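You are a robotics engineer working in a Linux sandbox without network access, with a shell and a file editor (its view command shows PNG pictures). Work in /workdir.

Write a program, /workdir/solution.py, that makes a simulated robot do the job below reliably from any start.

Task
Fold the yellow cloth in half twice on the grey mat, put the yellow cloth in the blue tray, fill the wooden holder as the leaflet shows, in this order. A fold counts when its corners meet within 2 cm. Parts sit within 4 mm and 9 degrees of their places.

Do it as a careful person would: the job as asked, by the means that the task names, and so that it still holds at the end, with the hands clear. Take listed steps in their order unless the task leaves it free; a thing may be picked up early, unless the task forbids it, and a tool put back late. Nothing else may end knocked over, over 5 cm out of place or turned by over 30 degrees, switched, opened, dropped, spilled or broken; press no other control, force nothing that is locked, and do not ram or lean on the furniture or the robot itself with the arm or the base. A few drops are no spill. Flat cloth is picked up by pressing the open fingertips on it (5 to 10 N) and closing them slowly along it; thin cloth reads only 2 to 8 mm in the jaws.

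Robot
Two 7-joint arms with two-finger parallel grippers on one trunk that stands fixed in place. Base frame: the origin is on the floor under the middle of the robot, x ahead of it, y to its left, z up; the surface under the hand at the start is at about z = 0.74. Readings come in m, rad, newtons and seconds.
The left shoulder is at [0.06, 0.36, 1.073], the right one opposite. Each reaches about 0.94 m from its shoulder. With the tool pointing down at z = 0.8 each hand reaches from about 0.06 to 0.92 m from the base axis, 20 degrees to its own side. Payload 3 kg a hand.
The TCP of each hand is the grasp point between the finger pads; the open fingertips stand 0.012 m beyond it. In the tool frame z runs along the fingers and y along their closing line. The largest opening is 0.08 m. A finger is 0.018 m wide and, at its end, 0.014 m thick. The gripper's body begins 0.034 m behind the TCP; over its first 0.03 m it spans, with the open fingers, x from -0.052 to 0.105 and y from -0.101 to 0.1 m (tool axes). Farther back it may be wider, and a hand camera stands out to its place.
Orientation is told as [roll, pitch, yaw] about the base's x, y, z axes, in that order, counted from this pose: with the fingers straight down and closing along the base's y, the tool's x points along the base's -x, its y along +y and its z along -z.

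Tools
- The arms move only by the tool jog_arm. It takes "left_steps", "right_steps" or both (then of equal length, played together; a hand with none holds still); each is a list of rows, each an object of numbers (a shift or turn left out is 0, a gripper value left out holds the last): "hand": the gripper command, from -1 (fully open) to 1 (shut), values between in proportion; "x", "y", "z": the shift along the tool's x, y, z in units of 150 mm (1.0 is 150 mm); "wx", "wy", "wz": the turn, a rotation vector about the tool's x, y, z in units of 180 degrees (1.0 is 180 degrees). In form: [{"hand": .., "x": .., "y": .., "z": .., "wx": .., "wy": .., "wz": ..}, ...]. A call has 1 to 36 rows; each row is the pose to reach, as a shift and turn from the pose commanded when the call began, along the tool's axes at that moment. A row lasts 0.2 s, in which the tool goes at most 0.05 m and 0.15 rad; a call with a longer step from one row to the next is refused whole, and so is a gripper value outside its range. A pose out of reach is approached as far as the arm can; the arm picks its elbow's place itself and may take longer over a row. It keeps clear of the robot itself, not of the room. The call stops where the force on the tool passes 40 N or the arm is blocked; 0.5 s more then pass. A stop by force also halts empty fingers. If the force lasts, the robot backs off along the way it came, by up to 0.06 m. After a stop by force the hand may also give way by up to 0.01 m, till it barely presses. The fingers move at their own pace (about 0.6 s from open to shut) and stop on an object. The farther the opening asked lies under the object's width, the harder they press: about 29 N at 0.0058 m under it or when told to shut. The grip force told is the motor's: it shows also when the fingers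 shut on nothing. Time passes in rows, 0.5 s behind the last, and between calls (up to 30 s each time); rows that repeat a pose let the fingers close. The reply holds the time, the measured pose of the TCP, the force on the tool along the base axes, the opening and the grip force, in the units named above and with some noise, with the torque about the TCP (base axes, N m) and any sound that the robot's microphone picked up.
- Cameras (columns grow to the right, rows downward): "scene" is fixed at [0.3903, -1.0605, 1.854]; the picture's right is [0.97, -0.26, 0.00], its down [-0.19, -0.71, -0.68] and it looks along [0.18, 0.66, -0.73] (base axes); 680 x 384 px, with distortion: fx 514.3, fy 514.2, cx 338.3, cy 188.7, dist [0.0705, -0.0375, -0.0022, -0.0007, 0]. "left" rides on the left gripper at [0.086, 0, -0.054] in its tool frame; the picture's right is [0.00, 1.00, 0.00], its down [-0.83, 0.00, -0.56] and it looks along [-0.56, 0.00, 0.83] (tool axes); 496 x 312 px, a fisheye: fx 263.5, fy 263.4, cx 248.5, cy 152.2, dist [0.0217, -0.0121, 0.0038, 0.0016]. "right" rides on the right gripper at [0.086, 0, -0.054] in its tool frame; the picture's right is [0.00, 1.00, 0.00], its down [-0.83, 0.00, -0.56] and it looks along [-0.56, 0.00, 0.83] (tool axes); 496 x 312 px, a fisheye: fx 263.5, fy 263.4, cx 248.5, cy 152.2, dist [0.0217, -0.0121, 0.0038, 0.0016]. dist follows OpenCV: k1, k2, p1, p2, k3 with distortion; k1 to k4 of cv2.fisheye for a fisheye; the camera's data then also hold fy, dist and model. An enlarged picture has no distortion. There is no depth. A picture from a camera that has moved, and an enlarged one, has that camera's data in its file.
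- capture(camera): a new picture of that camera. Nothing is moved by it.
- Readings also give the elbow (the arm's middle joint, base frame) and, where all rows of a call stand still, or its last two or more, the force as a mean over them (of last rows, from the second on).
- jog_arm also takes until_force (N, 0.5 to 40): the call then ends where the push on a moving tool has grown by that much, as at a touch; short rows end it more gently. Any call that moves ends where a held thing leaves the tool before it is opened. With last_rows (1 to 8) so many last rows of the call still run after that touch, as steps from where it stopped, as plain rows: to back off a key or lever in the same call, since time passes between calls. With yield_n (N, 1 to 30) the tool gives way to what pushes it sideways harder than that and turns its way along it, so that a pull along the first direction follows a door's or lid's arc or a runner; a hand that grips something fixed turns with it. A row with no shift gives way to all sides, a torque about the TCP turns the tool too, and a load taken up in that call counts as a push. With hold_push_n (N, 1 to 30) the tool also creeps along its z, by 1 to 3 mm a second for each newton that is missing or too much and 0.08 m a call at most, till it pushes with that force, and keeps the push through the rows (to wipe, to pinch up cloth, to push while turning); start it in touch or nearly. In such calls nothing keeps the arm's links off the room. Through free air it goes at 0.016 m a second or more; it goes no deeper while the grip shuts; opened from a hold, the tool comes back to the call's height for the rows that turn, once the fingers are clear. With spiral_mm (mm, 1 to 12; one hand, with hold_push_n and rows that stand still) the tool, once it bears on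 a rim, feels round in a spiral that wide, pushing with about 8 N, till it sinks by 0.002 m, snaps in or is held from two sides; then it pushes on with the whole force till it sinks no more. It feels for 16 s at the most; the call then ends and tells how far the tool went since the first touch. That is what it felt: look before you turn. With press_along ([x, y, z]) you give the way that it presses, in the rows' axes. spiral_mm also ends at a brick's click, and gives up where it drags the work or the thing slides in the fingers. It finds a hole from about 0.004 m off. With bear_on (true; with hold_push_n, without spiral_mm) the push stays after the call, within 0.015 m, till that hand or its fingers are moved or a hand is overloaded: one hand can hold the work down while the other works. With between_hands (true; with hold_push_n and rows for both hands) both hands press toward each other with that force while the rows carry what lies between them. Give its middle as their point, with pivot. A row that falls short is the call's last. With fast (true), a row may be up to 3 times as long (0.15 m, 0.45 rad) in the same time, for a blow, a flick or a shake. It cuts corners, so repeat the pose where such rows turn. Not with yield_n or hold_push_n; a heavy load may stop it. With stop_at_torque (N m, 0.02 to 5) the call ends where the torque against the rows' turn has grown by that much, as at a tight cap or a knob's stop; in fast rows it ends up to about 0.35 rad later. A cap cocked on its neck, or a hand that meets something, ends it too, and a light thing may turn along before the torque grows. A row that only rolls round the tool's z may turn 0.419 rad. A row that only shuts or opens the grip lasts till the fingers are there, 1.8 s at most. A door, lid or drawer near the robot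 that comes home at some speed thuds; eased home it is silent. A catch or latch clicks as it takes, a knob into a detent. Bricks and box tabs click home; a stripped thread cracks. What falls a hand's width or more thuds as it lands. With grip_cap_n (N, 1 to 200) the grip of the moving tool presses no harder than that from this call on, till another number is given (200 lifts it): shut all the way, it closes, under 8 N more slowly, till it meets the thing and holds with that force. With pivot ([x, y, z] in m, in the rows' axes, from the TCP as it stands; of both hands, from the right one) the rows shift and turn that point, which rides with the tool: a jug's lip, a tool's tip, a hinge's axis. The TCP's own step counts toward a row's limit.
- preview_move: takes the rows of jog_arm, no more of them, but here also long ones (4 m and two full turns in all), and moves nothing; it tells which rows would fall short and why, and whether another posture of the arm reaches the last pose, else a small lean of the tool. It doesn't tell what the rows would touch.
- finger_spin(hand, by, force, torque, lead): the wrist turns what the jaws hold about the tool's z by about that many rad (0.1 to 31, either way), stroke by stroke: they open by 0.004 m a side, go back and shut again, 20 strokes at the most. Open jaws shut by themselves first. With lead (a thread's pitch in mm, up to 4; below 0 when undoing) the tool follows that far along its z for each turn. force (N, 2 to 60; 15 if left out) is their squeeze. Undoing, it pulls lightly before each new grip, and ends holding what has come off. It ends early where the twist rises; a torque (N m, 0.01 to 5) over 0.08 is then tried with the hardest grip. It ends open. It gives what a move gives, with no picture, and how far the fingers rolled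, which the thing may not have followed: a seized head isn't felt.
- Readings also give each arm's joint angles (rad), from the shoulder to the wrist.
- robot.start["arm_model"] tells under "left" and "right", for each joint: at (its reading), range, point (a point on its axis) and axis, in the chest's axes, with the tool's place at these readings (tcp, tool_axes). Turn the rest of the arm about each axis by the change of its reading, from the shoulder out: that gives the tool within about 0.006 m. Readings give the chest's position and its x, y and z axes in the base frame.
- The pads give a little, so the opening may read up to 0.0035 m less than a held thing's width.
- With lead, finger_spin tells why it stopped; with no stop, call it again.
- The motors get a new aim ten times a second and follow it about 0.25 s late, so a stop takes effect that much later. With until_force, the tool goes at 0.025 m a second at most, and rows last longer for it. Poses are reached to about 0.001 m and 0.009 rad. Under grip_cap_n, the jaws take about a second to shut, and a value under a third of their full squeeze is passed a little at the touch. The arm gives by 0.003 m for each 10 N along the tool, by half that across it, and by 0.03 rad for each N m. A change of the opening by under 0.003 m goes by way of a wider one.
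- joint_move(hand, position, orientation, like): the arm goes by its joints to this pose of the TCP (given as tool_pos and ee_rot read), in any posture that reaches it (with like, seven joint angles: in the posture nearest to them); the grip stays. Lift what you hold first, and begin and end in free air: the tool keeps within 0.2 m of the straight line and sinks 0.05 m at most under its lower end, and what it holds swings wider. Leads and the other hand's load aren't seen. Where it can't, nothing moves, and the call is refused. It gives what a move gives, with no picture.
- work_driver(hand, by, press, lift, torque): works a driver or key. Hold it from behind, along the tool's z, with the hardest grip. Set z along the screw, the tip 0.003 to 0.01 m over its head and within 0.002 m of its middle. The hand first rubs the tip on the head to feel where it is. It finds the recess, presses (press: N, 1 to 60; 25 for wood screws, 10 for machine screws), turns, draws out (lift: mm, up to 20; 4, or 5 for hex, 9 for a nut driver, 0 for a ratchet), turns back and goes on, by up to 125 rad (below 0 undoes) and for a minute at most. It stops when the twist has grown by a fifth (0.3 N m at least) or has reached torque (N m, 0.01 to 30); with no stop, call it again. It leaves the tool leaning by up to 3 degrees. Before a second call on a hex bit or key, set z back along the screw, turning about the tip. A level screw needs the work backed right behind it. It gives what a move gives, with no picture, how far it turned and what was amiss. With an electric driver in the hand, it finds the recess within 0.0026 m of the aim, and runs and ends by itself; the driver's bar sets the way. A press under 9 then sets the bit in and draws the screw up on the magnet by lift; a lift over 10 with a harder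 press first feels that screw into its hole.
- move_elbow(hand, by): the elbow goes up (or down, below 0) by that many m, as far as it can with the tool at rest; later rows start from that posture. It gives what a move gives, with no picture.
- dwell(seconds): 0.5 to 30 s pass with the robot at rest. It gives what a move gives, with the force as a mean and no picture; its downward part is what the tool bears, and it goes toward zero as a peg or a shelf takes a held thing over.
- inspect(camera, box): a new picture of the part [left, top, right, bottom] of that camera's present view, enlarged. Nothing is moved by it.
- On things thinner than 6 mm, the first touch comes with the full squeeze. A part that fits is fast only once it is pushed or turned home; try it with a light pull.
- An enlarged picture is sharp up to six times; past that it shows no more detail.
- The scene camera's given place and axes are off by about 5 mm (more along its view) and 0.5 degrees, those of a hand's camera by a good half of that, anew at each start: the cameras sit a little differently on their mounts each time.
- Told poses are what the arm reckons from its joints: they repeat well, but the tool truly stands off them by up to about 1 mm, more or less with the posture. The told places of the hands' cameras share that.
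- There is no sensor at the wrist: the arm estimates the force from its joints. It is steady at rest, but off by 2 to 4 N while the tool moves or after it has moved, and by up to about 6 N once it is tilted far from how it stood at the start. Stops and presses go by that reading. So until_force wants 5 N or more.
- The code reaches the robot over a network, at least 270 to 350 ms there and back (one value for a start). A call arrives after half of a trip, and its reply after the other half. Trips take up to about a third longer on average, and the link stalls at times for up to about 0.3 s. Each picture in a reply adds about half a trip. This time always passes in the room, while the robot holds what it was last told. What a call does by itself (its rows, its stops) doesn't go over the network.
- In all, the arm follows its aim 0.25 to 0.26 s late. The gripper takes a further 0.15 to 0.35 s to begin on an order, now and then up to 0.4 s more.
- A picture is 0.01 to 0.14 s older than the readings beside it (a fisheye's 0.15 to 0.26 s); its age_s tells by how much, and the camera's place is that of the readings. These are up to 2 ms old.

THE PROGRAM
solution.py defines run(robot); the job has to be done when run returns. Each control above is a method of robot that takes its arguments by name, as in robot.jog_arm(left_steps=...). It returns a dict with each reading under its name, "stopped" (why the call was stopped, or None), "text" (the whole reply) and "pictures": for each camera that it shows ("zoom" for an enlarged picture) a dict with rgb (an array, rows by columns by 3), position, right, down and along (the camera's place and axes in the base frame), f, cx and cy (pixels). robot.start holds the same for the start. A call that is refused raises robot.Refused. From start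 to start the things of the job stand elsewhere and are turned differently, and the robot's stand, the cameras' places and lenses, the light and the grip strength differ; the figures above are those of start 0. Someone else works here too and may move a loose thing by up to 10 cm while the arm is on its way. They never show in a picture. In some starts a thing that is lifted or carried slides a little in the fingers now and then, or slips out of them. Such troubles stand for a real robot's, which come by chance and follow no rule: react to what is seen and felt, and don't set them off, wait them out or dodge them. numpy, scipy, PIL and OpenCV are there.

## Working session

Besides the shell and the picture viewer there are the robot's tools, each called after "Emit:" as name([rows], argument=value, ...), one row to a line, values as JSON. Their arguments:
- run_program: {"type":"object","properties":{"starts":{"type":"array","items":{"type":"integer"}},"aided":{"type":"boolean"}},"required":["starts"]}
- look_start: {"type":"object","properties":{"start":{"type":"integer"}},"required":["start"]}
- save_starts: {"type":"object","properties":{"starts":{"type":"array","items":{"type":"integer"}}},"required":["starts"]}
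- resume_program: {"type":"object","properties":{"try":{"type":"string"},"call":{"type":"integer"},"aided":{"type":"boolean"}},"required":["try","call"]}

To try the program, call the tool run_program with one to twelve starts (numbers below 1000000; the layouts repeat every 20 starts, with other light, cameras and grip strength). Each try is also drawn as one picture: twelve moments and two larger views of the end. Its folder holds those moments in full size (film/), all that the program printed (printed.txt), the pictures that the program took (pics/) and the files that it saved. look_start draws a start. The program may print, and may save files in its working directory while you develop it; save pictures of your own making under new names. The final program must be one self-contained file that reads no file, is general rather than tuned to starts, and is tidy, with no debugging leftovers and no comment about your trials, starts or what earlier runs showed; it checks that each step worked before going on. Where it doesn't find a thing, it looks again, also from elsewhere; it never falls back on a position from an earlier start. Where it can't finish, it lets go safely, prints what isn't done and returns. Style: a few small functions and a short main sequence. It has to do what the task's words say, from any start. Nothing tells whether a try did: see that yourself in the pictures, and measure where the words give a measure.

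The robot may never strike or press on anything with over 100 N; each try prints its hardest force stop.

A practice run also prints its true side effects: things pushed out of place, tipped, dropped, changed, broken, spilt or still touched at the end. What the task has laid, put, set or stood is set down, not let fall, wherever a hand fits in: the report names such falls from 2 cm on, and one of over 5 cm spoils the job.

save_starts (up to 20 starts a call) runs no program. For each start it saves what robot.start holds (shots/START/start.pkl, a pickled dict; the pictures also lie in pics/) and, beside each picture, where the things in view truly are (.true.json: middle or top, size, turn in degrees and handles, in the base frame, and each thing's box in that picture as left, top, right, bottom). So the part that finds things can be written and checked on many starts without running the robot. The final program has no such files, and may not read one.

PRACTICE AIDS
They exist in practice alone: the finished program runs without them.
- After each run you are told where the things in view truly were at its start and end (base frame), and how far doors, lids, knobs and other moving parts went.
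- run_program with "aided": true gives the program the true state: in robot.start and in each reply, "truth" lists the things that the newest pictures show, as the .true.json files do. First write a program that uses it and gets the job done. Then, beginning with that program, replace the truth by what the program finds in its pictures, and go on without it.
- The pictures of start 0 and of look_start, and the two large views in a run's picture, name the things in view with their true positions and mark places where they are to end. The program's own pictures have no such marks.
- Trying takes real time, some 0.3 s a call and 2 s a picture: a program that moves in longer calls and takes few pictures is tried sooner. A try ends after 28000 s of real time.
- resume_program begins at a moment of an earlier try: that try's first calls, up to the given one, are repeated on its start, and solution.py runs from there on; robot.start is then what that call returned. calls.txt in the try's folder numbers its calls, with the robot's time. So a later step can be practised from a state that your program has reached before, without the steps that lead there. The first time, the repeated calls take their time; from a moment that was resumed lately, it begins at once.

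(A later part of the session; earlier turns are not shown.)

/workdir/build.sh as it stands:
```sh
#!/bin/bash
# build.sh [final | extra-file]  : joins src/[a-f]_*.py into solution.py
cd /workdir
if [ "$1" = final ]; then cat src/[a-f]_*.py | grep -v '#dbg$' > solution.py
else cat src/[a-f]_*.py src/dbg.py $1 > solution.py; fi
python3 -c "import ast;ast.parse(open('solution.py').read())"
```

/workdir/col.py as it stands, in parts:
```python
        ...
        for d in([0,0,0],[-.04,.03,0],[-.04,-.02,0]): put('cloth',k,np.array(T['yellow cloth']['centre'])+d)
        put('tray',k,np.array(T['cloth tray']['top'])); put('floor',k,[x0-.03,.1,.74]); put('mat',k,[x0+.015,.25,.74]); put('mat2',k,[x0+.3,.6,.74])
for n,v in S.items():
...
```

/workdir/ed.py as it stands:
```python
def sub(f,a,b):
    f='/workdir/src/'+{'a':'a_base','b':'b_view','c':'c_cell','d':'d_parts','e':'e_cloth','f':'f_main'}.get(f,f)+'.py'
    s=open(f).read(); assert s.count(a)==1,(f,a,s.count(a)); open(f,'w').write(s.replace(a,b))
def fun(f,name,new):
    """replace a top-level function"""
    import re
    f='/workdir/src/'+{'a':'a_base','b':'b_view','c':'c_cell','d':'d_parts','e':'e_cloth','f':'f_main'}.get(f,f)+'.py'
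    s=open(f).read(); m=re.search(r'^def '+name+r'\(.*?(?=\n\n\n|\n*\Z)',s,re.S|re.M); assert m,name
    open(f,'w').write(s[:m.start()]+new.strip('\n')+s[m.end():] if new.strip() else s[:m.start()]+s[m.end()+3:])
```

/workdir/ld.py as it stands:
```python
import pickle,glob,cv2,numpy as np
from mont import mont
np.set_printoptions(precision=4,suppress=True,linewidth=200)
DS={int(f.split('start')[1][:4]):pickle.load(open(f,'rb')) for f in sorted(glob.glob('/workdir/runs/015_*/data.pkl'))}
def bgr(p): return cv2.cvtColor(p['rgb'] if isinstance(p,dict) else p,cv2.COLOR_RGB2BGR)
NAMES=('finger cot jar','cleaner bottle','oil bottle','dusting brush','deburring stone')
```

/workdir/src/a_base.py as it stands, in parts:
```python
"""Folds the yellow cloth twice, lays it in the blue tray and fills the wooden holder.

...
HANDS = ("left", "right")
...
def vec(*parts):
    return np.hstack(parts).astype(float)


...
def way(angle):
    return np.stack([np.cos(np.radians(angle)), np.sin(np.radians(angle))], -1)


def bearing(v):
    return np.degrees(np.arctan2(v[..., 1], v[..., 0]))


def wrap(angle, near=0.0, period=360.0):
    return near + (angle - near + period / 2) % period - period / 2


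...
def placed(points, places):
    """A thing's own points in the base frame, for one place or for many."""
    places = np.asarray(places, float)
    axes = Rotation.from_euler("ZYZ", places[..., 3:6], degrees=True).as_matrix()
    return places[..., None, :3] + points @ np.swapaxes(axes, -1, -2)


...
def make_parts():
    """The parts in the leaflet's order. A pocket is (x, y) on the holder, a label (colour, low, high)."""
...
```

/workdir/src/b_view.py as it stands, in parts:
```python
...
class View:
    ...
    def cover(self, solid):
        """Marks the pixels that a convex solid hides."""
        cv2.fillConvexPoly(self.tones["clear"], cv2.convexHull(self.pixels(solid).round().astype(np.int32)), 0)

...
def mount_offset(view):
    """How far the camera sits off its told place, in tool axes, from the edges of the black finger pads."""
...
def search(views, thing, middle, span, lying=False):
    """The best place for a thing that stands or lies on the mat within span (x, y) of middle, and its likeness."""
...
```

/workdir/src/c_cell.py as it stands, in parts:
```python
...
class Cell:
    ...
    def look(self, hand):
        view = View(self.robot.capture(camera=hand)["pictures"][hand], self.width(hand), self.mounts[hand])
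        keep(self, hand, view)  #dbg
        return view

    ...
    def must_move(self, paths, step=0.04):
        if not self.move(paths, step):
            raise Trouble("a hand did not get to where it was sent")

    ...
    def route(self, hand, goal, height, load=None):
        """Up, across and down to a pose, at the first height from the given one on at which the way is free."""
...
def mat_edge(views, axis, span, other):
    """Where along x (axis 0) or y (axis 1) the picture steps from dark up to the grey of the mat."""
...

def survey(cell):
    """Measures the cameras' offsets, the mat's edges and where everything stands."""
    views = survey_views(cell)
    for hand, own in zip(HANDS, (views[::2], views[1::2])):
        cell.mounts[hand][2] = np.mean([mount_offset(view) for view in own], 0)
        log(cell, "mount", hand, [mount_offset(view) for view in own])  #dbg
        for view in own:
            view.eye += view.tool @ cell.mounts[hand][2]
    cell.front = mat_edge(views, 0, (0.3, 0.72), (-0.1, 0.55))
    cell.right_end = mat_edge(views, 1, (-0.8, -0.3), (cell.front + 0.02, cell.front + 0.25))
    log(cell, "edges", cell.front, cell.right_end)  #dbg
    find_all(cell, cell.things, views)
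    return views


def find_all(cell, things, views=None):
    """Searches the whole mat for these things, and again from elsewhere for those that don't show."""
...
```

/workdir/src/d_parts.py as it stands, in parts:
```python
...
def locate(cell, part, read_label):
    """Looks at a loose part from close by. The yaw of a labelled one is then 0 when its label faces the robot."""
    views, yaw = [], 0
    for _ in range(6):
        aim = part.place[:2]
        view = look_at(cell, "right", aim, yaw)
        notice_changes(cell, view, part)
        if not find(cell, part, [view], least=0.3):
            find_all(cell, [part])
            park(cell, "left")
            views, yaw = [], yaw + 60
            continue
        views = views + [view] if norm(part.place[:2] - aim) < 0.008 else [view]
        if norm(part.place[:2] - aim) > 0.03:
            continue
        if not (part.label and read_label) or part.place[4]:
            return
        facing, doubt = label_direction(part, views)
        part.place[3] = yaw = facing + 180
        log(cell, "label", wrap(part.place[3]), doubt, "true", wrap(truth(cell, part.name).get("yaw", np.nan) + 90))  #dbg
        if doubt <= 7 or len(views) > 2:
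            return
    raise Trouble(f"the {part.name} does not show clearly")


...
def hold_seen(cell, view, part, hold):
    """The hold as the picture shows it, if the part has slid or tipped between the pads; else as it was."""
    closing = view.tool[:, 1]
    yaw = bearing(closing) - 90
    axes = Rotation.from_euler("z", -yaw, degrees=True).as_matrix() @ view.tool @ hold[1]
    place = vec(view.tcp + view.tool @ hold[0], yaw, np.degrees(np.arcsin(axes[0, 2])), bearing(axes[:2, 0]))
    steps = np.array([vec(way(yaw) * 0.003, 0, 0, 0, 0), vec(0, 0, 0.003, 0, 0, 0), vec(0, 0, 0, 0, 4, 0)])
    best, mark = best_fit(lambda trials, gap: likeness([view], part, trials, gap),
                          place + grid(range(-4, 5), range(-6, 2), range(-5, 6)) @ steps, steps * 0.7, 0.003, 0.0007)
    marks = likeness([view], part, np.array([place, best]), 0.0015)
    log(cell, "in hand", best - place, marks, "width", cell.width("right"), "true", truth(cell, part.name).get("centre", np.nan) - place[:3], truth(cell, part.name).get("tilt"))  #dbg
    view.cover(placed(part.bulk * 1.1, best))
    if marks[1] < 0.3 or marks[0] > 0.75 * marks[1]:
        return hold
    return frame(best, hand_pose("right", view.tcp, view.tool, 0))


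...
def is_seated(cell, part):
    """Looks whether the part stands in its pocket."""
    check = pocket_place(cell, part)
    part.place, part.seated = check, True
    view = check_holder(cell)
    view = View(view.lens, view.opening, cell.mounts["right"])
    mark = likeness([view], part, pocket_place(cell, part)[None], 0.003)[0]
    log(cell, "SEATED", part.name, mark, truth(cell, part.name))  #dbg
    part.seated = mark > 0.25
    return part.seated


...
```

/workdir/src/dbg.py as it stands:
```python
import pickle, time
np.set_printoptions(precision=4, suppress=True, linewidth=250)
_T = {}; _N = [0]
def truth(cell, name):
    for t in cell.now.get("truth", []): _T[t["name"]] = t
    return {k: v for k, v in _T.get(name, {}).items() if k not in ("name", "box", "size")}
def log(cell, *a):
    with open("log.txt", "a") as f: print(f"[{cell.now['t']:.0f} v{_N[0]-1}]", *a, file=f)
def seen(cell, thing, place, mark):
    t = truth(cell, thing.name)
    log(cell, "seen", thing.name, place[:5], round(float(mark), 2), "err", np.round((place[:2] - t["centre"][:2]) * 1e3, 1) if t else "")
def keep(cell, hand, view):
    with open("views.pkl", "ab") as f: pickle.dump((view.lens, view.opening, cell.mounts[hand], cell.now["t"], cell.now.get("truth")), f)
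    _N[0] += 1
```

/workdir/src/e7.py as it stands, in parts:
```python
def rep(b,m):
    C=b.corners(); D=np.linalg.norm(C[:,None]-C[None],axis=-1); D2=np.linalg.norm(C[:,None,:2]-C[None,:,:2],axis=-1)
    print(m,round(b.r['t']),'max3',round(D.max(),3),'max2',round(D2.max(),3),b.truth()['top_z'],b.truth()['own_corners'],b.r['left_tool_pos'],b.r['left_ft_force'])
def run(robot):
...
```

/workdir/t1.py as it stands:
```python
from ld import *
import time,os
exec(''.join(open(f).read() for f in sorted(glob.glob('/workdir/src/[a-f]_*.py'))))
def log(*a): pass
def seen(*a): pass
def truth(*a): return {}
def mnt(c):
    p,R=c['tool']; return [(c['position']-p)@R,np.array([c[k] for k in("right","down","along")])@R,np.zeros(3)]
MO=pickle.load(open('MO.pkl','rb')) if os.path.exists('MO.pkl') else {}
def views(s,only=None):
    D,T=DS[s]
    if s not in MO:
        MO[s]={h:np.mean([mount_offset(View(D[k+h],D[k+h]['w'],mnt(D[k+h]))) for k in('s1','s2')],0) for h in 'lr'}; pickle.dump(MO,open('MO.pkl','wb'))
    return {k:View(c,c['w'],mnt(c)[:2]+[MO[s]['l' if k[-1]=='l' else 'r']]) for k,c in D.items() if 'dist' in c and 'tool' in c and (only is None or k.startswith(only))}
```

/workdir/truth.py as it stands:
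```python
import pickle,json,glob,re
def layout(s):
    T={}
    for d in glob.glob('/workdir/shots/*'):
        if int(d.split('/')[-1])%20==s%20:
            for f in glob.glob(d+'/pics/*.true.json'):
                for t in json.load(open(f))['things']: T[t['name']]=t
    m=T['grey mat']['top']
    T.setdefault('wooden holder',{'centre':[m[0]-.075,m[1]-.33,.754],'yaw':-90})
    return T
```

```bash
cd /workdir && cat > t5.py <<'E'
from t1 import *
from truth import layout
ims=[]
for s in range(20):
    T=layout(s); m=T['grey mat']['top']; x0=m[0]-.34
    im=np.full((190,380,3),235,np.uint8)
    def P(p): p=np.array(p)[...,:2]; return np.stack([(0.65-p[...,1])*300,(x0+.6-p[...,0])*300],-1).round().astype(np.int32)
    def rect(c,yaw,a,b,col): cv2.polylines(im,[P(np.array(c[:2])+np.array([(a,b),(a,-b),(-a,-b),(-a,b)])@np.array([way(yaw),way(yaw+90)]))],True,col,1)
    for y in np.arange(-.6,.61,.1): cv2.line(im,P((x0,y)),P((x0+.6,y)),(150,150,150) if abs(y)<.01 else (215,215,215))
    for x in np.arange(0,.61,.1): cv2.line(im,P((x0+x,-1)),P((x0+x,1)),(215,215,215))
    rect(m,0,.34,.63,(0,0,0))
    if 'cloth tray' in T: t=T['cloth tray']; rect(t['top'],t['yaw'],.108,.108,(255,0,0))
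    rect(T['wooden holder']['centre'],0,.055,.095,(0,90,160))
    if 'leaflet' in T:
        t=T['leaflet']; rect(t.get('centre') or t['top'],t['yaw']+90,.042,.21,(90,90,90))
    if 'yellow cloth' in T:
        t=T['yellow cloth']; cv2.polylines(im,[P(t['own_corners'])],True,(0,170,200),2)
    for p,c in zip(make_parts(),[(0,170,200),(255,0,0),(0,160,0),(0,100,255),(0,0,0)]):
        if p.name in T: cv2.circle(im,P(T[p.name]['centre']),int(p.radius*300),c,-1)
    cv2.putText(im,f'{s} x0={x0:.2f}',(3,14),0,.45,(0,0,255)); im[-1]=0; im[:,-1]=0; ims.append(im)
cv2.imwrite('v/a.png',np.vstack([np.hstack(ims[i:i+4]) for i in range(0,20,4)]))
E
python3 t5.py
```

```text
(no output)
```

View /workdir/v/a.png

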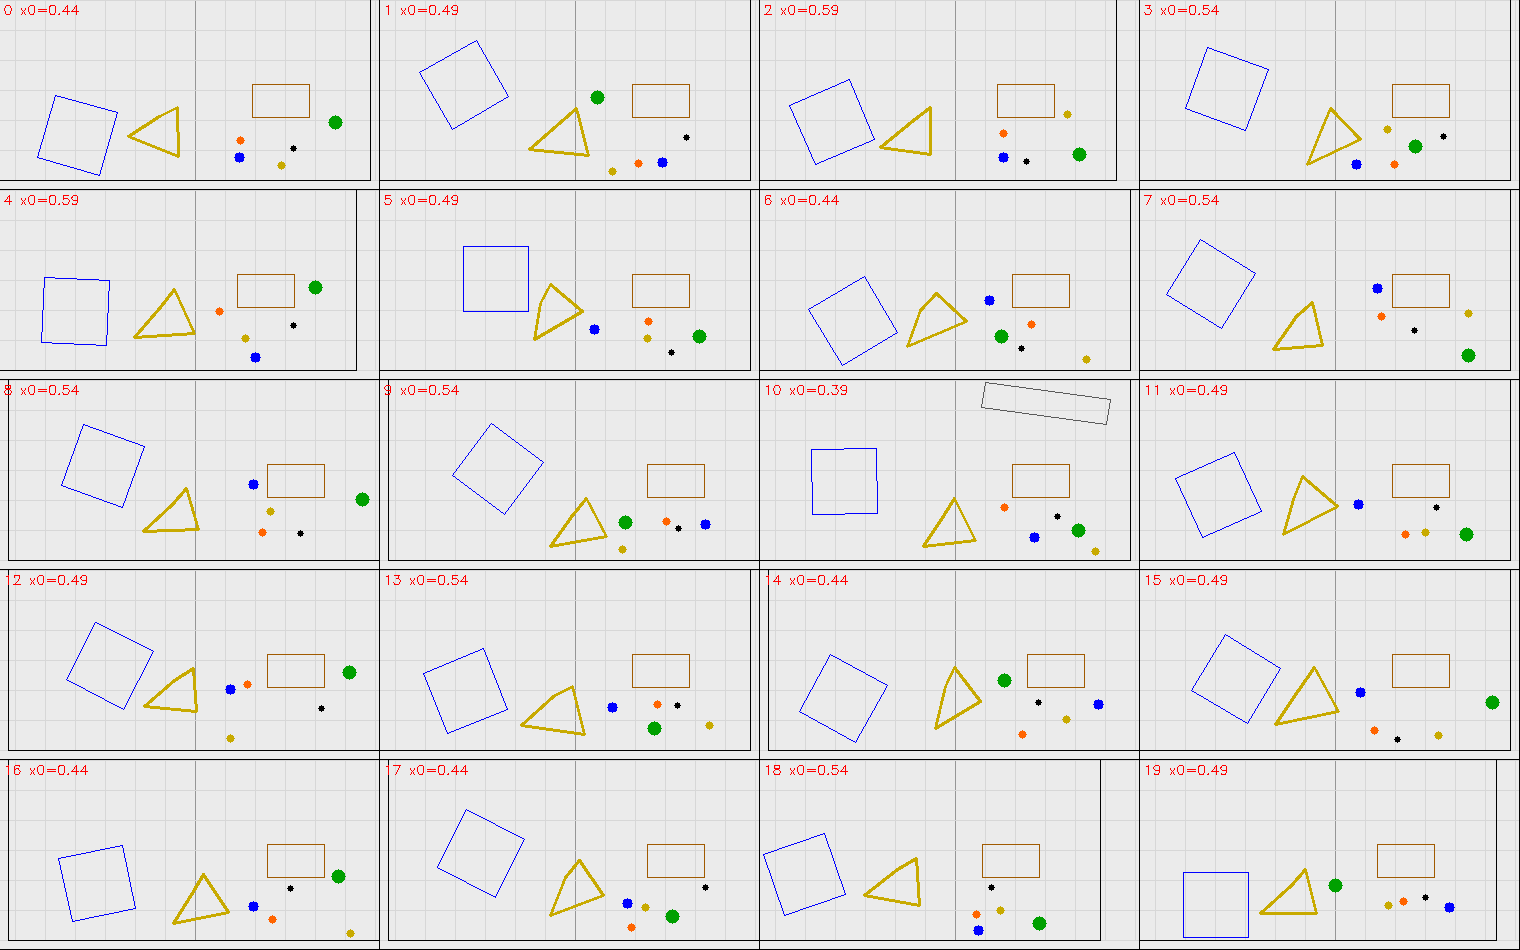

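```bash
cd /workdir && grep -n "def survey_views" -A12 src/c_cell.py | head -20 && grep -n "def mat_edge" -A4 src/c_cell.py && grep -n "LABEL_ARC" src/*.py && cat ed.py
```

```text
129:def survey_views(cell, shift=0.0):
130-    """Four pictures of the mat from high up."""
131-    views = []
132-    for x, left_y, right_y in ((0.50, 0.30, -0.10), (0.58, 0.12, -0.42)):
133-        goals = {"left": vec(x + shift, left_y + shift, 1.1, 0, -15, 0, 0.08),
134-                 "right": vec(x + shift, right_y + shift, 1.1, 0, -15, 0, 0.08)}
135-        cell.must_move({hand: cell.route(hand, goal, 1.1) for hand, goal in goals.items()})
136-        views += [cell.look(hand) for hand in HANDS]
137-    return views
138-
139-
140-def mat_edge(views, axis, span, other):
141-    """Where along x (axis 0) or y (axis 1) the picture steps from dark up to the grey of the mat."""
140:def mat_edge(views, axis, span, other):
141-    """Where along x (axis 0) or y (axis 1) the picture steps from dark up to the grey of the mat."""
142-    marks = np.arange(*span, 0.002)
143-    points = grid(marks, np.linspace(*other, 60), [MAT])[:, [axis, 1 - axis, 2]].reshape(len(marks), 60, 3)
144-    total = weight = 0
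src/d_parts.py:5:LABEL_ARC = 150
src/d_parts.py:20:    marks = (abs(wrap(angles[:, None] - angles)) <= LABEL_ARC / 2) @ evidence
def sub(f,a,b):
    f='/workdir/src/'+{'a':'a_base','b':'b_view','c':'c_cell','d':'d_parts','e':'e_cloth','f':'f_main'}.get(f,f)+'.py'
    s=open(f).read(); assert s.count(a)==1,(f,a,s.count(a)); open(f,'w').write(s.replace(a,b))
def fun(f,name,new):
    """replace a top-level function"""
    import re
    f='/workdir/src/'+{'a':'a_base','b':'b_view','c':'c_cell','d':'d_parts','e':'e_cloth','f':'f_main'}.get(f,f)+'.py'
    s=open(f).read(); m=re.search(r'^def '+name+r'\(.*?(?=\n\n\n|\n*\Z)',s,re.S|re.M); assert m,name
    open(f,'w').write(s[:m.start()]+new.strip('\n')+s[m.end():] if new.strip() else s[:m.start()]+s[m.end()+3:])
```

```bash
cd /workdir && python3 - <<'E'
from ed import *
fun('c','survey_views','''
def high_views(cell, x, left_y, right_y):
    """A picture of the mat by each hand, from high up."""
    goals = {"left": vec(x, left_y, 1.1, 0, -15, 0, 0.08), "right": vec(x, right_y, 1.1, 0, -15, 0, 0.08)}
    cell.must_move({hand: cell.route(hand, goal, 1.1) for hand, goal in goals.items()})
    return [cell.look(hand) for hand in HANDS]


def survey_views(cell, shift=0.0):
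    x = min(cell.front + 0.18, 0.7) + shift / 2
    return high_views(cell, x, 0.4 + shift, -0.1 + shift) + high_views(cell, x, 0.12 + shift, -0.42 + shift)
''')
fun('c','survey','''
def survey(cell):
    """Measures the cameras' offsets, the mat's edges and where everything stands."""
    views = high_views(cell, 0.52, 0.3, -0.1)
    for hand, view in zip(HANDS, views):
        cell.mounts[hand][2] = mount_offset(view)
        view.eye += view.tool @ cell.mounts[hand][2]
    cell.front = mat_edge(views, 0, (0.3, 0.72), (-0.3, 0.55))
    views = survey_views(cell)
    cell.right_end = mat_edge(views, 1, (-0.8, -0.3), (cell.front + 0.02, cell.front + 0.25))
    log(cell, "edges", cell.front, cell.right_end, [cell.mounts[hand][2] for hand in HANDS])  #dbg
    find_all(cell, cell.things, views)
    return views
''')
fun('c','find','''
def find(cell, thing, views, middle=None, span=(0.13, 0.13), least=0.28):
    """Looks for a thing around its last place, standing or lying, and notes where it is."""
    middle = thing.place[:2] if middle is None else middle
    place, mark = search(views, thing, middle, span)
    if mark < 0.4 and thing in cell.parts:
        lying, lying_mark = search(views, thing, middle, span, True)
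        if lying_mark - 0.08 > mark:
            place, mark = lying, lying_mark - 0.08
    seen(cell, thing, place, mark)  #dbg
    if mark >= least:
        thing.place = place
    return mark >= least
''')
sub('d','''        part.place[3] = yaw = facing + 180
''','''        part.place[3] = facing + 180
        aside = wrap(bearing(view.eye[:2] - part.place[:2]) - facing)
        yaw = facing + 180 + np.copysign(65, aside)
''')
sub('d','if doubt <= 7 or len(views) > 2:','if doubt <= 7 and 38 < abs(aside) < 92 or len(views) > 2:')
sub('d','"label", wrap(part.place[3]), doubt,','"label", wrap(part.place[3]), doubt, round(aside),')
sub('d','''    view.cover(placed(part.bulk * 1.1, best))
    if marks[1] < 0.3 or''','''    view.cover(placed(part.bulk * 1.1, place))
    if marks[1] < 3 or''')
sub('d','part.seated = mark > 0.25','part.seated = mark > 0.15')
E
./build.sh
```

```text
(no output)
```

Emit:
run_program(starts=[2002,2003,2004,2005,2011,2013,2017,2018], aided=true)

```text
start 2002: the program ran to its end; ended at 28 s after 16 calls; force stops 0; side effects: none; picture: runs/017_start2002/film.png
truly, at the start (base frame, m): yellow cloth middle [0.775, 0.117, 0.758], its own corners [[0.789, 0.141, 0.745], [0.832, 0.084, 0.741], [0.676, 0.083, 0.741], [0.699, 0.249, 0.742]], 34% lying open; grey mat top [0.93, 0.095, 0.74], turned -90.0 degrees; cloth tray top [0.784, 0.411, 0.744], turned -67.0 degrees; finger cot jar middle [0.678, -0.414, 0.769], turned 155.0 degrees; cleaner bottle middle [0.667, -0.159, 0.79], turned 149.0 degrees; oil bottle middle [0.81, -0.374, 0.787], turned -108.0 degrees; dusting brush middle [0.653, -0.237, 0.787], turned -105.0 degrees; deburring stone middle [0.745, -0.16, 0.777], turned -38.0 degrees
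truly, at the end (base frame, m): yellow cloth middle [0.775, 0.117, 0.758], its own corners [[0.789, 0.141, 0.745], [0.832, 0.084, 0.741], [0.676, 0.083, 0.741], [0.699, 0.249, 0.742]], 34% lying open; grey mat top [0.93, 0.095, 0.74], turned -90.0 degrees; cloth tray top [0.784, 0.411, 0.744], turned -67.0 degrees; finger cot jar middle [0.678, -0.414, 0.769], turned 155.0 degrees; cleaner bottle middle [0.667, -0.159, 0.79], turned 149.0 degrees; oil bottle middle [0.81, -0.374, 0.787], turned -108.0 degrees; dusting brush middle [0.653, -0.237, 0.787], turned -105.0 degrees; deburring stone middle [0.745, -0.16, 0.777], turned -38.0 degrees
Not done: a hand did not get to where it was sent

start 2003: the program ran to its end; ended at 27 s after 16 calls; force stops 0; side effects: none; picture: runs/017_start2003/film.png
truly, at the start (base frame, m): yellow cloth middle [0.722, 0.027, 0.757], its own corners [[0.718, 0.045, 0.741], [0.781, 0.016, 0.741], [0.678, -0.082, 0.741], [0.595, 0.093, 0.742]], 31% lying open; grey mat top [0.88, 0.045, 0.74], turned -90.0 degrees; cloth tray top [0.845, 0.363, 0.744], turned -110.0 degrees; finger cot jar middle [0.654, -0.267, 0.769], turned 81.0 degrees; cleaner bottle middle [0.592, -0.069, 0.79], turned -98.0 degrees; oil bottle middle [0.709, -0.173, 0.787], turned 44.0 degrees; dusting brush middle [0.686, -0.36, 0.787], turned -86.0 degrees; deburring stone middle [0.594, -0.198, 0.777], turned -65.0 degrees; wooden holder middle [0.805, -0.285, 0.754], turned -90.0 degrees; blue tray middle [0.845, 0.363, 0.754], turned -110.0 degrees
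truly, at the end (base frame, m): yellow cloth middle [0.722, 0.027, 0.757], its own corners [[0.718, 0.045, 0.741], [0.781, 0.016, 0.741], [0.678, -0.082, 0.741], [0.595, 0.093, 0.742]], 31% lying open; grey mat top [0.88, 0.045, 0.74], turned -90.0 degrees; cloth tray top [0.845, 0.363, 0.744], turned -110.0 degrees; finger cot jar middle [0.654, -0.267, 0.769], turned 81.0 degrees; cleaner bottle middle [0.592, -0.069, 0.79], turned -98.0 degrees; oil bottle middle [0.709, -0.173, 0.787], turned 44.0 degrees; dusting brush middle [0.686, -0.36, 0.787], turned -86.0 degrees; deburring stone middle [0.594, -0.198, 0.777], turned -65.0 degrees
Not done: a hand did not get to where it was sent

start 2004: the program ran to its end; ended at 220 s after 115 calls; force stops 0; side effects: none; picture: runs/017_start2004/film.png
truly, at the start (base frame, m): yellow cloth middle [0.791, 0.09, 0.76], its own corners [[0.798, 0.121, 0.743], [0.859, 0.069, 0.741], [0.714, 0.002, 0.741], [0.701, 0.204, 0.741]], 32% lying open; grey mat top [0.93, 0.095, 0.74], turned -90.0 degrees; cloth tray top [0.787, 0.4, 0.744], turned -93.0 degrees; finger cot jar middle [0.867, -0.399, 0.769], turned -125.0 degrees; cleaner bottle middle [0.632, -0.199, 0.79], turned -25.0 degrees; oil bottle middle [0.695, -0.168, 0.787], turned 44.0 degrees; dusting brush middle [0.741, -0.327, 0.787], turned -81.0 degrees; deburring stone middle [0.787, -0.079, 0.777], turned -64.0 degrees
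truly, at the end (base frame, m): yellow cloth middle [0.791, 0.09, 0.76], its own corners [[0.798, 0.121, 0.743], [0.859, 0.069, 0.741], [0.714, 0.002, 0.741], [0.701, 0.204, 0.741]], 32% lying open; grey mat top [0.93, 0.095, 0.74], turned -90.0 degrees; cloth tray top [0.787, 0.4, 0.744], turned -93.0 degrees; finger cot jar middle [0.855, -0.184, 0.775], turned -89.0 degrees; cleaner bottle middle [0.877, -0.247, 0.796], turned -89.0 degrees; oil bottle middle [0.879, -0.302, 0.793], turned -91.0 degrees; dusting brush middle [0.829, -0.302, 0.793], turned -83.0 degrees; deburring stone middle [0.825, -0.248, 0.783], turned -90.0 degrees

start 2005: the program ran to its end; ended at 274 s after 132 calls; force stops 0; side effects: none; picture: runs/017_start2005/film.png
truly, at the start (base frame, m): yellow cloth middle [0.725, 0.081, 0.757], its own corners [[0.713, 0.115, 0.745], [0.777, 0.083, 0.741], [0.685, -0.024, 0.741], [0.592, 0.135, 0.742]], 30% lying open; grey mat top [0.83, 0.045, 0.74], turned -90.0 degrees; cloth tray top [0.794, 0.265, 0.744], turned -90.0 degrees; finger cot jar middle [0.604, -0.414, 0.769], turned -152.0 degrees; cleaner bottle middle [0.625, -0.064, 0.79], turned 98.0 degrees; oil bottle middle [0.596, -0.239, 0.787], turned 154.0 degrees; dusting brush middle [0.55, -0.321, 0.787], turned -109.0 degrees; deburring stone middle [0.652, -0.243, 0.777], turned -70.0 degrees; blue tray middle [0.794, 0.265, 0.754], turned -90.0 degrees; wooden holder middle [0.755, -0.285, 0.754], turned -90.0 degrees
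truly, at the end (base frame, m): yellow cloth middle [0.725, 0.081, 0.757], its own corners [[0.713, 0.115, 0.745], [0.777, 0.083, 0.741], [0.685, -0.024, 0.741], [0.592, 0.135, 0.742]], 30% lying open; grey mat top [0.83, 0.045, 0.74], turned -90.0 degrees; cloth tray top [0.794, 0.265, 0.744], turned -90.0 degrees; finger cot jar middle [0.756, -0.234, 0.775], turned -90.0 degrees; cleaner bottle middle [0.778, -0.297, 0.796], turned -93.0 degrees; oil bottle middle [0.779, -0.35, 0.793], turned -89.0 degrees; dusting brush middle [0.728, -0.351, 0.793], turned -109.0 degrees; deburring stone middle [0.725, -0.297, 0.783], turned 91.0 degrees

start 2011: the program ran to its end; ended at 463 s after 273 calls; force stops 0; side effects: none; picture: runs/017_start2011/film.png
truly, at the start (base frame, m): yellow cloth middle [0.706, 0.113, 0.756], its own corners [[0.694, 0.14, 0.742], [0.77, 0.111, 0.741], [0.669, -0.006, 0.741], [0.577, 0.174, 0.742]], 33% lying open; grey mat top [0.83, 0.045, 0.74], turned -90.0 degrees; cloth tray top [0.708, 0.39, 0.744], turned -66.0 degrees; finger cot jar middle [0.576, -0.437, 0.769], turned -43.0 degrees; cleaner bottle middle [0.676, -0.076, 0.79], turned -157.0 degrees; oil bottle middle [0.582, -0.301, 0.787], turned -56.0 degrees; dusting brush middle [0.665, -0.337, 0.787], turned -80.0 degrees; deburring stone middle [0.578, -0.233, 0.777], turned -74.0 degrees; wooden holder middle [0.755, -0.285, 0.754], turned -90.0 degrees; blue tray middle [0.708, 0.39, 0.754], turned -66.0 degrees
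truly, at the end (base frame, m): yellow cloth middle [0.706, 0.113, 0.756], its own corners [[0.694, 0.14, 0.742], [0.77, 0.111, 0.741], [0.669, -0.006, 0.741], [0.577, 0.174, 0.742]], 33% lying open; grey mat top [0.83, 0.045, 0.74], turned -90.0 degrees; cloth tray top [0.708, 0.39, 0.744], turned -66.0 degrees; finger cot jar middle [0.755, -0.233, 0.775], turned -89.0 degrees; cleaner bottle middle [0.776, -0.297, 0.796], turned -89.0 degrees; oil bottle middle [0.779, -0.352, 0.793], turned -88.0 degrees; dusting brush middle [0.728, -0.352, 0.793], turned -83.0 degrees; deburring stone middle [0.724, -0.296, 0.783], turned 90.0 degrees; blue tray middle [0.708, 0.39, 0.754], turned -66.0 degrees
Trying again: the oil bottle slipped
Trying again: the holder's pockets do not show
Trying again: the dusting brush is nowhere to be seen
Trying again: the dusting brush is nowhere to be seen
Trying again: the dusting brush is nowhere to be seen
Trying again: the dusting brush is nowhere to be seen
Trying again: the dusting brush is nowhere to be seen
Trying again: the dusting brush is nowhere to be seen
Not done: the dusting brush is not in the holder

start 2013: the program ran to its end; ended at 376 s after 202 calls; force stops 0; side effects: none; picture: runs/017_start2013/film.png
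truly, at the start (base frame, m): yellow cloth middle [0.697, 0.046, 0.755], its own corners [[0.72, 0.073, 0.741], [0.754, 0.01, 0.741], [0.593, -0.029, 0.741], [0.623, 0.179, 0.741]], 35% lying open; grey mat top [0.88, 0.045, 0.74], turned -90.0 degrees; cloth tray top [0.738, 0.366, 0.744], turned -68.0 degrees; finger cot jar middle [0.614, -0.264, 0.769], turned 45.0 degrees; cleaner bottle middle [0.683, -0.125, 0.79], turned 150.0 degrees; oil bottle middle [0.623, -0.447, 0.787], turned 80.0 degrees; dusting brush middle [0.69, -0.34, 0.787], turned -122.0 degrees; deburring stone middle [0.694, -0.272, 0.777], turned -91.0 degrees; blue tray middle [0.738, 0.366, 0.754], turned -68.0 degrees
truly, at the end (base frame, m): yellow cloth middle [0.697, 0.046, 0.755], its own corners [[0.72, 0.073, 0.741], [0.754, 0.01, 0.741], [0.593, -0.029, 0.741], [0.623, 0.179, 0.741]], 35% lying open; grey mat top [0.88, 0.045, 0.74], turned -90.0 degrees; cloth tray top [0.738, 0.366, 0.744], turned -68.0 degrees; finger cot jar middle [0.805, -0.235, 0.775], turned -91.0 degrees; cleaner bottle middle [0.826, -0.298, 0.796], turned -83.0 degrees; oil bottle middle [0.828, -0.352, 0.793], turned -83.0 degrees; dusting brush middle [0.778, -0.351, 0.793], turned -122.0 degrees; deburring stone middle [0.775, -0.296, 0.783], turned 89.0 degrees
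Trying again: the holder's pockets do not show
Trying again: a hand did not get to where it was sent
Trying again: a hand did not get to where it was sent
Trying again: a hand did not get to where it was sent
Trying again: a hand did not get to where it was sent
Trying again: a hand did not get to where it was sent
Trying again: a hand did not get to where it was sent
Not done: the dusting brush is not in the holder

start 2017: the program ran to its end; ended at 445 s after 264 calls; force stops 0; side effects: none; picture: runs/017_start2017/film.png
truly, at the start (base frame, m): yellow cloth middle [0.644, 0.007, 0.756], its own corners [[0.649, 0.033, 0.741], [0.706, -0.012, 0.741], [0.589, -0.092, 0.741], [0.523, 0.083, 0.743]], 30% lying open; grey mat top [0.78, -0.005, 0.74], turned -90.0 degrees; cloth tray top [0.73, 0.315, 0.744], turned -117.0 degrees; finger cot jar middle [0.519, -0.325, 0.769], turned 79.0 degrees; cleaner bottle middle [0.563, -0.173, 0.79], turned -77.0 degrees; oil bottle middle [0.549, -0.232, 0.787], turned -41.0 degrees; dusting brush middle [0.616, -0.432, 0.787], turned -69.0 degrees; deburring stone middle [0.483, -0.187, 0.777], turned -75.0 degrees; wooden holder middle [0.705, -0.335, 0.754], turned -90.0 degrees; blue tray middle [0.73, 0.315, 0.754], turned -117.0 degrees
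truly, at the end (base frame, m): yellow cloth middle [0.644, 0.007, 0.756], its own corners [[0.649, 0.033, 0.741], [0.706, -0.012, 0.741], [0.589, -0.092, 0.741], [0.523, 0.083, 0.743]], 30% lying open; grey mat top [0.78, -0.005, 0.74], turned -90.0 degrees; cloth tray top [0.73, 0.315, 0.744], turned -117.0 degrees; finger cot jar middle [0.704, -0.282, 0.775], turned -89.0 degrees; cleaner bottle middle [0.727, -0.347, 0.796], turned -90.0 degrees; oil bottle middle [0.73, -0.401, 0.793], turned -87.0 degrees; dusting brush middle [0.678, -0.402, 0.793], turned -68.0 degrees; deburring stone middle [0.675, -0.346, 0.783], turned -90.0 degrees; wooden holder middle [0.705, -0.335, 0.754], turned -90.0 degrees
Trying again: the holder's pockets do not show
Trying again: the dusting brush is nowhere to be seen
Trying again: the dusting brush is nowhere to be seen
Trying again: the dusting brush is nowhere to be seen
Trying again: the dusting brush is nowhere to be seen
Trying again: the dusting brush is nowhere to be seen
Trying again: the dusting brush is nowhere to be seen
Not done: the dusting brush is not in the holder

start 2018: the program ran to its end; ended at 179 s after 103 calls; force stops 0; side effects: none; picture: runs/017_start2018/film.png
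truly, at the start (base frame, m): yellow cloth middle [0.757, 0.172, 0.754], its own corners [[0.777, 0.193, 0.741], [0.814, 0.129, 0.741], [0.657, 0.121, 0.741], [0.689, 0.303, 0.742]], 30% lying open; grey mat top [0.88, 0.145, 0.74], turned -90.0 degrees; cloth tray top [0.76, 0.504, 0.744], turned -71.0 degrees; finger cot jar middle [0.597, -0.279, 0.769], turned 160.0 degrees; cleaner bottle middle [0.575, -0.078, 0.79], turned -180.0 degrees; oil bottle middle [0.641, -0.151, 0.787], turned 21.0 degrees; dusting brush middle [0.718, -0.121, 0.787], turned -102.0 degrees; deburring stone middle [0.627, -0.069, 0.777], turned -82.0 degrees; wooden holder middle [0.805, -0.185, 0.754], turned -90.0 degrees; leaflet middle [1.029, -0.056, 0.873], turned -84.0 degrees
truly, at the end (base frame, m): yellow cloth middle [0.757, 0.172, 0.754], its own corners [[0.777, 0.193, 0.741], [0.814, 0.129, 0.741], [0.657, 0.121, 0.741], [0.689, 0.303, 0.742]], 30% lying open; grey mat top [0.88, 0.145, 0.74], turned -90.0 degrees; cloth tray top [0.76, 0.504, 0.744], turned -71.0 degrees; finger cot jar middle [0.597, -0.279, 0.769], turned 160.0 degrees; cleaner bottle middle [0.575, -0.078, 0.79], turned -180.0 degrees; oil bottle middle [0.599, -0.129, 0.754], turned 57.0 degrees; dusting brush middle [0.718, -0.121, 0.787], turned -102.0 degrees; deburring stone middle [0.627, -0.069, 0.777], turned -82.0 degrees
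Trying again: the oil bottle slipped
Trying again: the oil bottle slipped
Trying again: a hand did not get to where it was sent
Trying again: a hand did not get to where it was sent
Trying again: a hand did not get to where it was sent
Trying again: a hand did not get to where it was sent
Trying again: a hand did not get to where it was sent
Not done: the oil bottle is not in the holder
```

```bash
cd /workdir; for s in 2002 2003; do cut -c1-700 runs/017_start$s/log.txt | tail -3; done; echo; cut -c1-330 runs/017_start2018/log.txt | grep -v "seen" | head -40
```

```text
left_joint angles: [0.01, 0.607, -0.103, 1.082, 0.037, 1.716, -0.08]
left_elbow: [0.3079, 0.3661, 1.2861]
right_tool
left_joint angles: [-0.026, 0.616, -0.045, 1.065, 0.009, 1.726, -0.066]
left_elbow: [0.3091, 0.3711, 1.2829]
rig

[12 v5] edges 0.5260000000000002 -0.4959999999999998 [array([ 0.003 ,  0.0018, -0.0034]), array([ 0.0033,  0.0002, -0.0035])]
[26 v7] label 120.0 3.0 -117 true 111.0
[29 v8] label 118.5 4.5 -62 true 111.0
[29 v8] plan oil bottle 3.58 [30.     0.     0.064] [ 0.8297 -0.2521  0.793   0.1211  0.      0.    ] [  0.641   -0.1503   0.804  148.5      0.       0.       0.045 ] [ 0.8297 -0.2521  0.81   30.1211  0.      0.      0.    ]
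[43 v9] gripped 0.0264 [-0.0002  0.0002 -0.0001  0.0104  0.1844 -0.2474 -0.045 ] {'centre': [0.641, -0.152, 0.787], 'yaw': 21.0, 'tilt': 1, 'foot_top_z': [0.74, 0.835]}
[45 v9] STOP stopped in row 7 (right hand): the held thing left the tool; the commanded pose is now the measured one
[45 v9] TROUBLE the oil bottle slipped
[56 v11] label 115.5 1.5 -115 true 108.0
[59 v12] label 115.5 1.5 -65 true 108.0
[59 v12] plan oil bottle 3.77 [330.     12.      0.064] [ 0.8297 -0.2521  0.793   0.1211  0.      0.    ] [ 0.6374 -0.1536  0.804  85.5     0.9415 11.963   0.045 ] [  0.8297  -0.2521   0.81   -29.8789  10.405   -5.978    0.    ]
[71 v13] gripped 0.0264 [ 0.      0.0003  0.0011 -0.2892 -0.0543 -0.0206 -0.045 ] {'centre': [0.636, -0.154, 0.787], 'yaw': 18.0, 'tilt': 1, 'foot_top_z': [0.74, 0.834]}
[73 v13] STOP stopped in row 9 (right hand): the held thing left the tool; the commanded pose is now the measured one
[73 v13] TROUBLE the oil bottle slipped
[94 v18] SHORT {'left': array([  0.735,   0.47 ,   1.1  ,   0.   , -15.   ,   0.   ,   0.08 ]), 'right': array([  0.735,  -0.03 ,   1.1  ,   0.   , -15.   ,   0.   ,   0.08 ])} [array([  0.7292,   0.4004,   1.1   ,  -0.0995, -15.0117,  -0.0859,   0.08  ]), array([  0.7266,  -0.1159,   1.1003,   0.0842, -15.1264,   0.2016,   0.08
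left_tool_pos: [0.7292, 0.4004, 1.1]
left_ee_rot: [-0.002, 0.262, -0.002]
left_ft_force: [-0.8, -0.6, 0.7]
left_torque: [0.16, -0.07, 0.17]
left_width: 0.0801
left_grip_force: 0.1
left_joint angles: [0.005, 0.609, -0.096, 1.079, 0.037, 1.717, -0.082]
left_elbow: [0.3081, 0.3671, 1.285]
right
[94 v18] TROUBLE a hand did not get to where it was sent
[112 v23] SHORT {'left': array([  0.735,   0.47 ,   1.1  ,   0.   , -15.   ,   0.   ,   0.08 ]), 'right': array([  0.735,  -0.03 ,   1.1  ,   0.   , -15.   ,   0.   ,   0.08 ])} [array([  0.7278,   0.4006,   1.0997,   0.0273, -14.897 ,   0.2169,   0.08  ]), array([  0.7273,  -0.1178,   1.0998,  -0.1296, -14.9539,   0.1458,   0.0
left_tool_pos: [0.7278, 0.4006, 1.0997]
left_ee_rot: [0.004, 0.26, 0.001]
left_ft_force: [-1.6, -0.5, -0.1]
left_torque: [0.17, -0.09, 0.22]
left_width: 0.0801
left_grip_force: 0.0
left_joint angles: [-0.005, 0.599, -0.077, 1.098, 0.021, 1.707, -0.073]
left_elbow: [0.3058, 0.3678, 1.288]
ri
[112 v23] TROUBLE a hand did not get to where it was sent
[132 v28] SHORT {'left': array([  0.735,   0.47 ,   1.1  ,   0.   , -15.   ,   0.   ,   0.08 ]), 'right': array([  0.735,  -0.03 ,   1.1  ,   0.   , -15.   ,   0.   ,   0.08 ])} [array([  0.729 ,   0.4001,   1.1004,  -0.1146, -14.8969,   0.0298,   0.08  ]), array([  0.7269,  -0.1153,   1.0993,  -0.1146, -15.0115,   0.03  ,   0.0
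left_tool_pos: [0.729, 0.4001, 1.1004]
left_ee_rot: [0.0, 0.26, -0.002]
left_ft_force: [-1.8, 1.1, 0.2]
left_torque: [-0.26, -0.19, 0.15]
```

```bash
cd /workdir && grep -h "in hand" runs/017_start*/log.txt | cut -c1-200; grep -B8 -A8 "slipped" runs/017_start2011/log.txt | cut -c1-260
```

```text
[56 v11] in hand [ 0.0009  0.0009  0.0009  0.     -2.1084  0.    ] [0.4194 0.501 ] width 0.0261 true [ 0.0022  0.0018 -0.    ] 1
[91 v15] in hand [ -0.0072   0.0071  -0.0116   0.     -27.228    0.    ] [0.0228 0.1528] width 0.0366 true [-0.0002 -0.0001 -0.0003] 0
[132 v20] in hand [ 0.0003 -0.0001  0.0058  0.     -1.6676  0.    ] [0.0936 0.1487] width 0.0475 true [-0.0001  0.0013  0.0006] 0
[166 v24] in hand [-0.0031 -0.      0.0001  0.     -8.1695  0.    ] [0.6925 0.7523] width 0.0248 true [ 0.0012 -0.0001 -0.0003] 0
[201 v28] in hand [ 0.0095  0.0095 -0.0034  0.     13.1191  0.    ] [0.0241 0.4464] width 0.0165 true [-0.0004  0.0005  0.0005] 1
[51 v10] in hand [-0.0027  0.0026 -0.0059  0.      0.8444  0.    ] [0.2471 0.6392] width 0.0265 true [-0.0005  0.0014 -0.0024] 0
[95 v15] in hand [ 0.0046 -0.0047 -0.0033  0.      3.6602  0.    ] [0.2177 0.4959] width 0.0367 true [ 0.0007 -0.0011 -0.0002] 0
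[146 v22] in hand [ -0.       0.002   -0.0223   0.     -15.2816   0.    ] [0.0983 0.1339] width 0.0479 true [0.0001 0.0005 0.0006] 0
[181 v26] in hand [-0.0023 -0.     -0.0044  0.      2.8535  0.    ] [0.6154 0.5724] width 0.0248 true [-0.0014  0.0009  0.0004] 0
[206 v27] in hand [0.0039 0.     0.0033 0.     3.4924 0.    ] [0.3755 0.5484] width 0.0248 true [0.0011 0.0009 0.0011] 5
[255 v31] in hand [ 0.0048  0.0048 -0.0014  0.      4.9788  0.    ] [0.0457 0.4702] width 0.0168 true [-0.0002  0.0005  0.0006] 0
[87 v18] in hand [-0.0005  0.0009 -0.0048  0.      2.7484  0.    ] [0.4117 0.5704] width 0.0264 true [ 0.0017  0.0002 -0.0023] 1
[120 v22] in hand [0.     0.0012 0.0005 0.     0.8586 0.    ] [0.4331 0.4998] width 0.0369 true [0.0005 0.0002 0.    ] 0
[154 v26] in hand [ 0.0011 -0.0019  0.0028  0.     12.0618  0.    ] [0.0737 0.1249] width 0.0478 true [0.0004 0.0005 0.0007] 1
[189 v30] in hand [-0.005  -0.     -0.0066  0.      4.6503  0.    ] [0.7188 0.6977] width 0.0247 true [ 0.0006  0.0009 -0.0002] 0
[226 v34] in hand [ 0.0101  0.0102 -0.0069  0.     11.9406  0.    ] [0.1858 0.4698] width 0.0167 true [-0.001  -0.0009 -0.0002] 1
[61 v11] in hand [ 0.0036 -0.0036 -0.005   0.      3.473   0.    ] [0.5425 0.5178] width 0.0265 true [-0.0012  0.0004  0.0008] 1
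[99 v16] in hand [-0.0038  0.0066 -0.0054  0.      5.8196  0.    ] [0.274  0.3191] width 0.0367 true [ 0.0016 -0.0009 -0.0002] 1
[158 v26] in hand [ -0.0009   0.0032   0.0025   0.     -12.2933   0.    ] [0.1019 0.1204] width 0.0479 true [ 0.0004 -0.0002 -0.0002] 1
[193 v30] in hand [-0.0038 -0.     -0.0051  0.      3.7446  0.    ] [0.7043 0.6967] width 0.0248 true [0.0019 0.0002 0.0001] 1
[230 v34] in hand [ 0.0091  0.0093 -0.005   0.     11.0232  0.    ] [0.0251 0.4854] width 0.0168 true [-0.0009 -0.0007 -0.0004] 1
[43 v9] in hand [-0.0003 -0.0005  0.0012  0.     -1.4021  0.    ] [0.485  0.4821] width 0.015 true [-0.0003  0.0002 -0.0004] 0
[79 v14] in hand [ 0.0017  0.0017 -0.0016  0.      1.8396  0.    ] [0.4329 0.4756] width 0.0369 true [-0.0008 -0.0015  0.0001] 0
[145 v24] in hand [ -0.0022   0.0037   0.0011   0.     -16.7294   0.    ] [0.019  0.1896] width 0.0477 true [ 0.0003 -0.0001  0.0015] 0
[176 v28] in hand [-0.0035 -0.0001  0.0026  0.     -5.7642  0.    ] [0.6675 0.732 ] width 0.0245 true [ 0.0007 -0.0005  0.0001] 0
[211 v32] in hand [ 0.0058  0.0059 -0.0028  0.      6.6677  0.    ] [0.0784 0.4722] width 0.0167 true [-0.0015 -0.0017  0.0004] 0
[26 v7] seen oil bottle [ 0.5831 -0.3017  0.787   0.      0.    ] 0.61 err [ 1.1 -0.7]
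[26 v7] label 28.49999999999997 4.5 -28 true 34.0
[29 v8] seen oil bottle [ 0.5824 -0.3022  0.787   0.      0.    ] 0.6 err [ 0.4 -1.2]
[29 v8] label 31.5 1.5 -69 true 34.0
[29 v8] plan oil bottle 3.47 [300.      0.      0.064] [ 0.7794 -0.3521  0.793   0.1204  0.      0.    ] [  0.5824  -0.3022   0.804  -28.5      0.       0.       0.045 ] [  0.7794  -0.3521   0.81   -59.8796   0.       0.       0.    ]
[32 v9] seen oil bottle [ 0.5827 -0.3021  0.787   0.      0.    ] 0.65 err [ 0.7 -1.1]
[40 v9] gripped 0.0265 [-0.0001 -0.0004  0.     -0.2052  0.      0.     -0.045 ] {'centre': [0.582, -0.302, 0.788], 'yaw': -56.0, 'tilt': 1, 'foot_top_z': [0.74, 0.835]}
[43 v9] STOP stopped in row 11 (right hand): the held thing left the tool; the commanded pose is now the measured one
[43 v9] TROUBLE the oil bottle slipped
[50 v10] seen dusting brush [ 0.732  -0.3492  0.787   0.      0.    ] 0.16 err [ 67.  -12.2]
[50 v10] seen oil bottle [ 0.7173 -0.2496  0.787   0.      0.    ] 0.0 err [94.3 62.4]
[59 v14] seen oil bottle [ 0.6219 -0.3151  0.787   0.      0.    ] 0.48 err [-1.1 -3.1]
[67 v15] seen oil bottle [ 0.6236 -0.3123  0.787   0.      0.    ] 0.64 err [ 0.6 -0.3]
[67 v15] label 30.0 3.0 29 true 29.0
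[70 v16] seen oil bottle [ 0.6228 -0.3115  0.787   0.      0.    ] 0.67 err [-0.2  0.5]
[70 v16] label 30.0 3.0 64 true 29.0
[70 v16] plan oil bottle 3.79 [120.    -12.      0.064] [ 0.7794 -0.3521  0.793   0.1204  0.      0.    ] [  0.6228  -0.3115   0.804  150.      10.3923  -6.       0.045 ] [  0.7794  -0.3521   0.81   120.1204   6.0218 -10.3797   0.    ]
```

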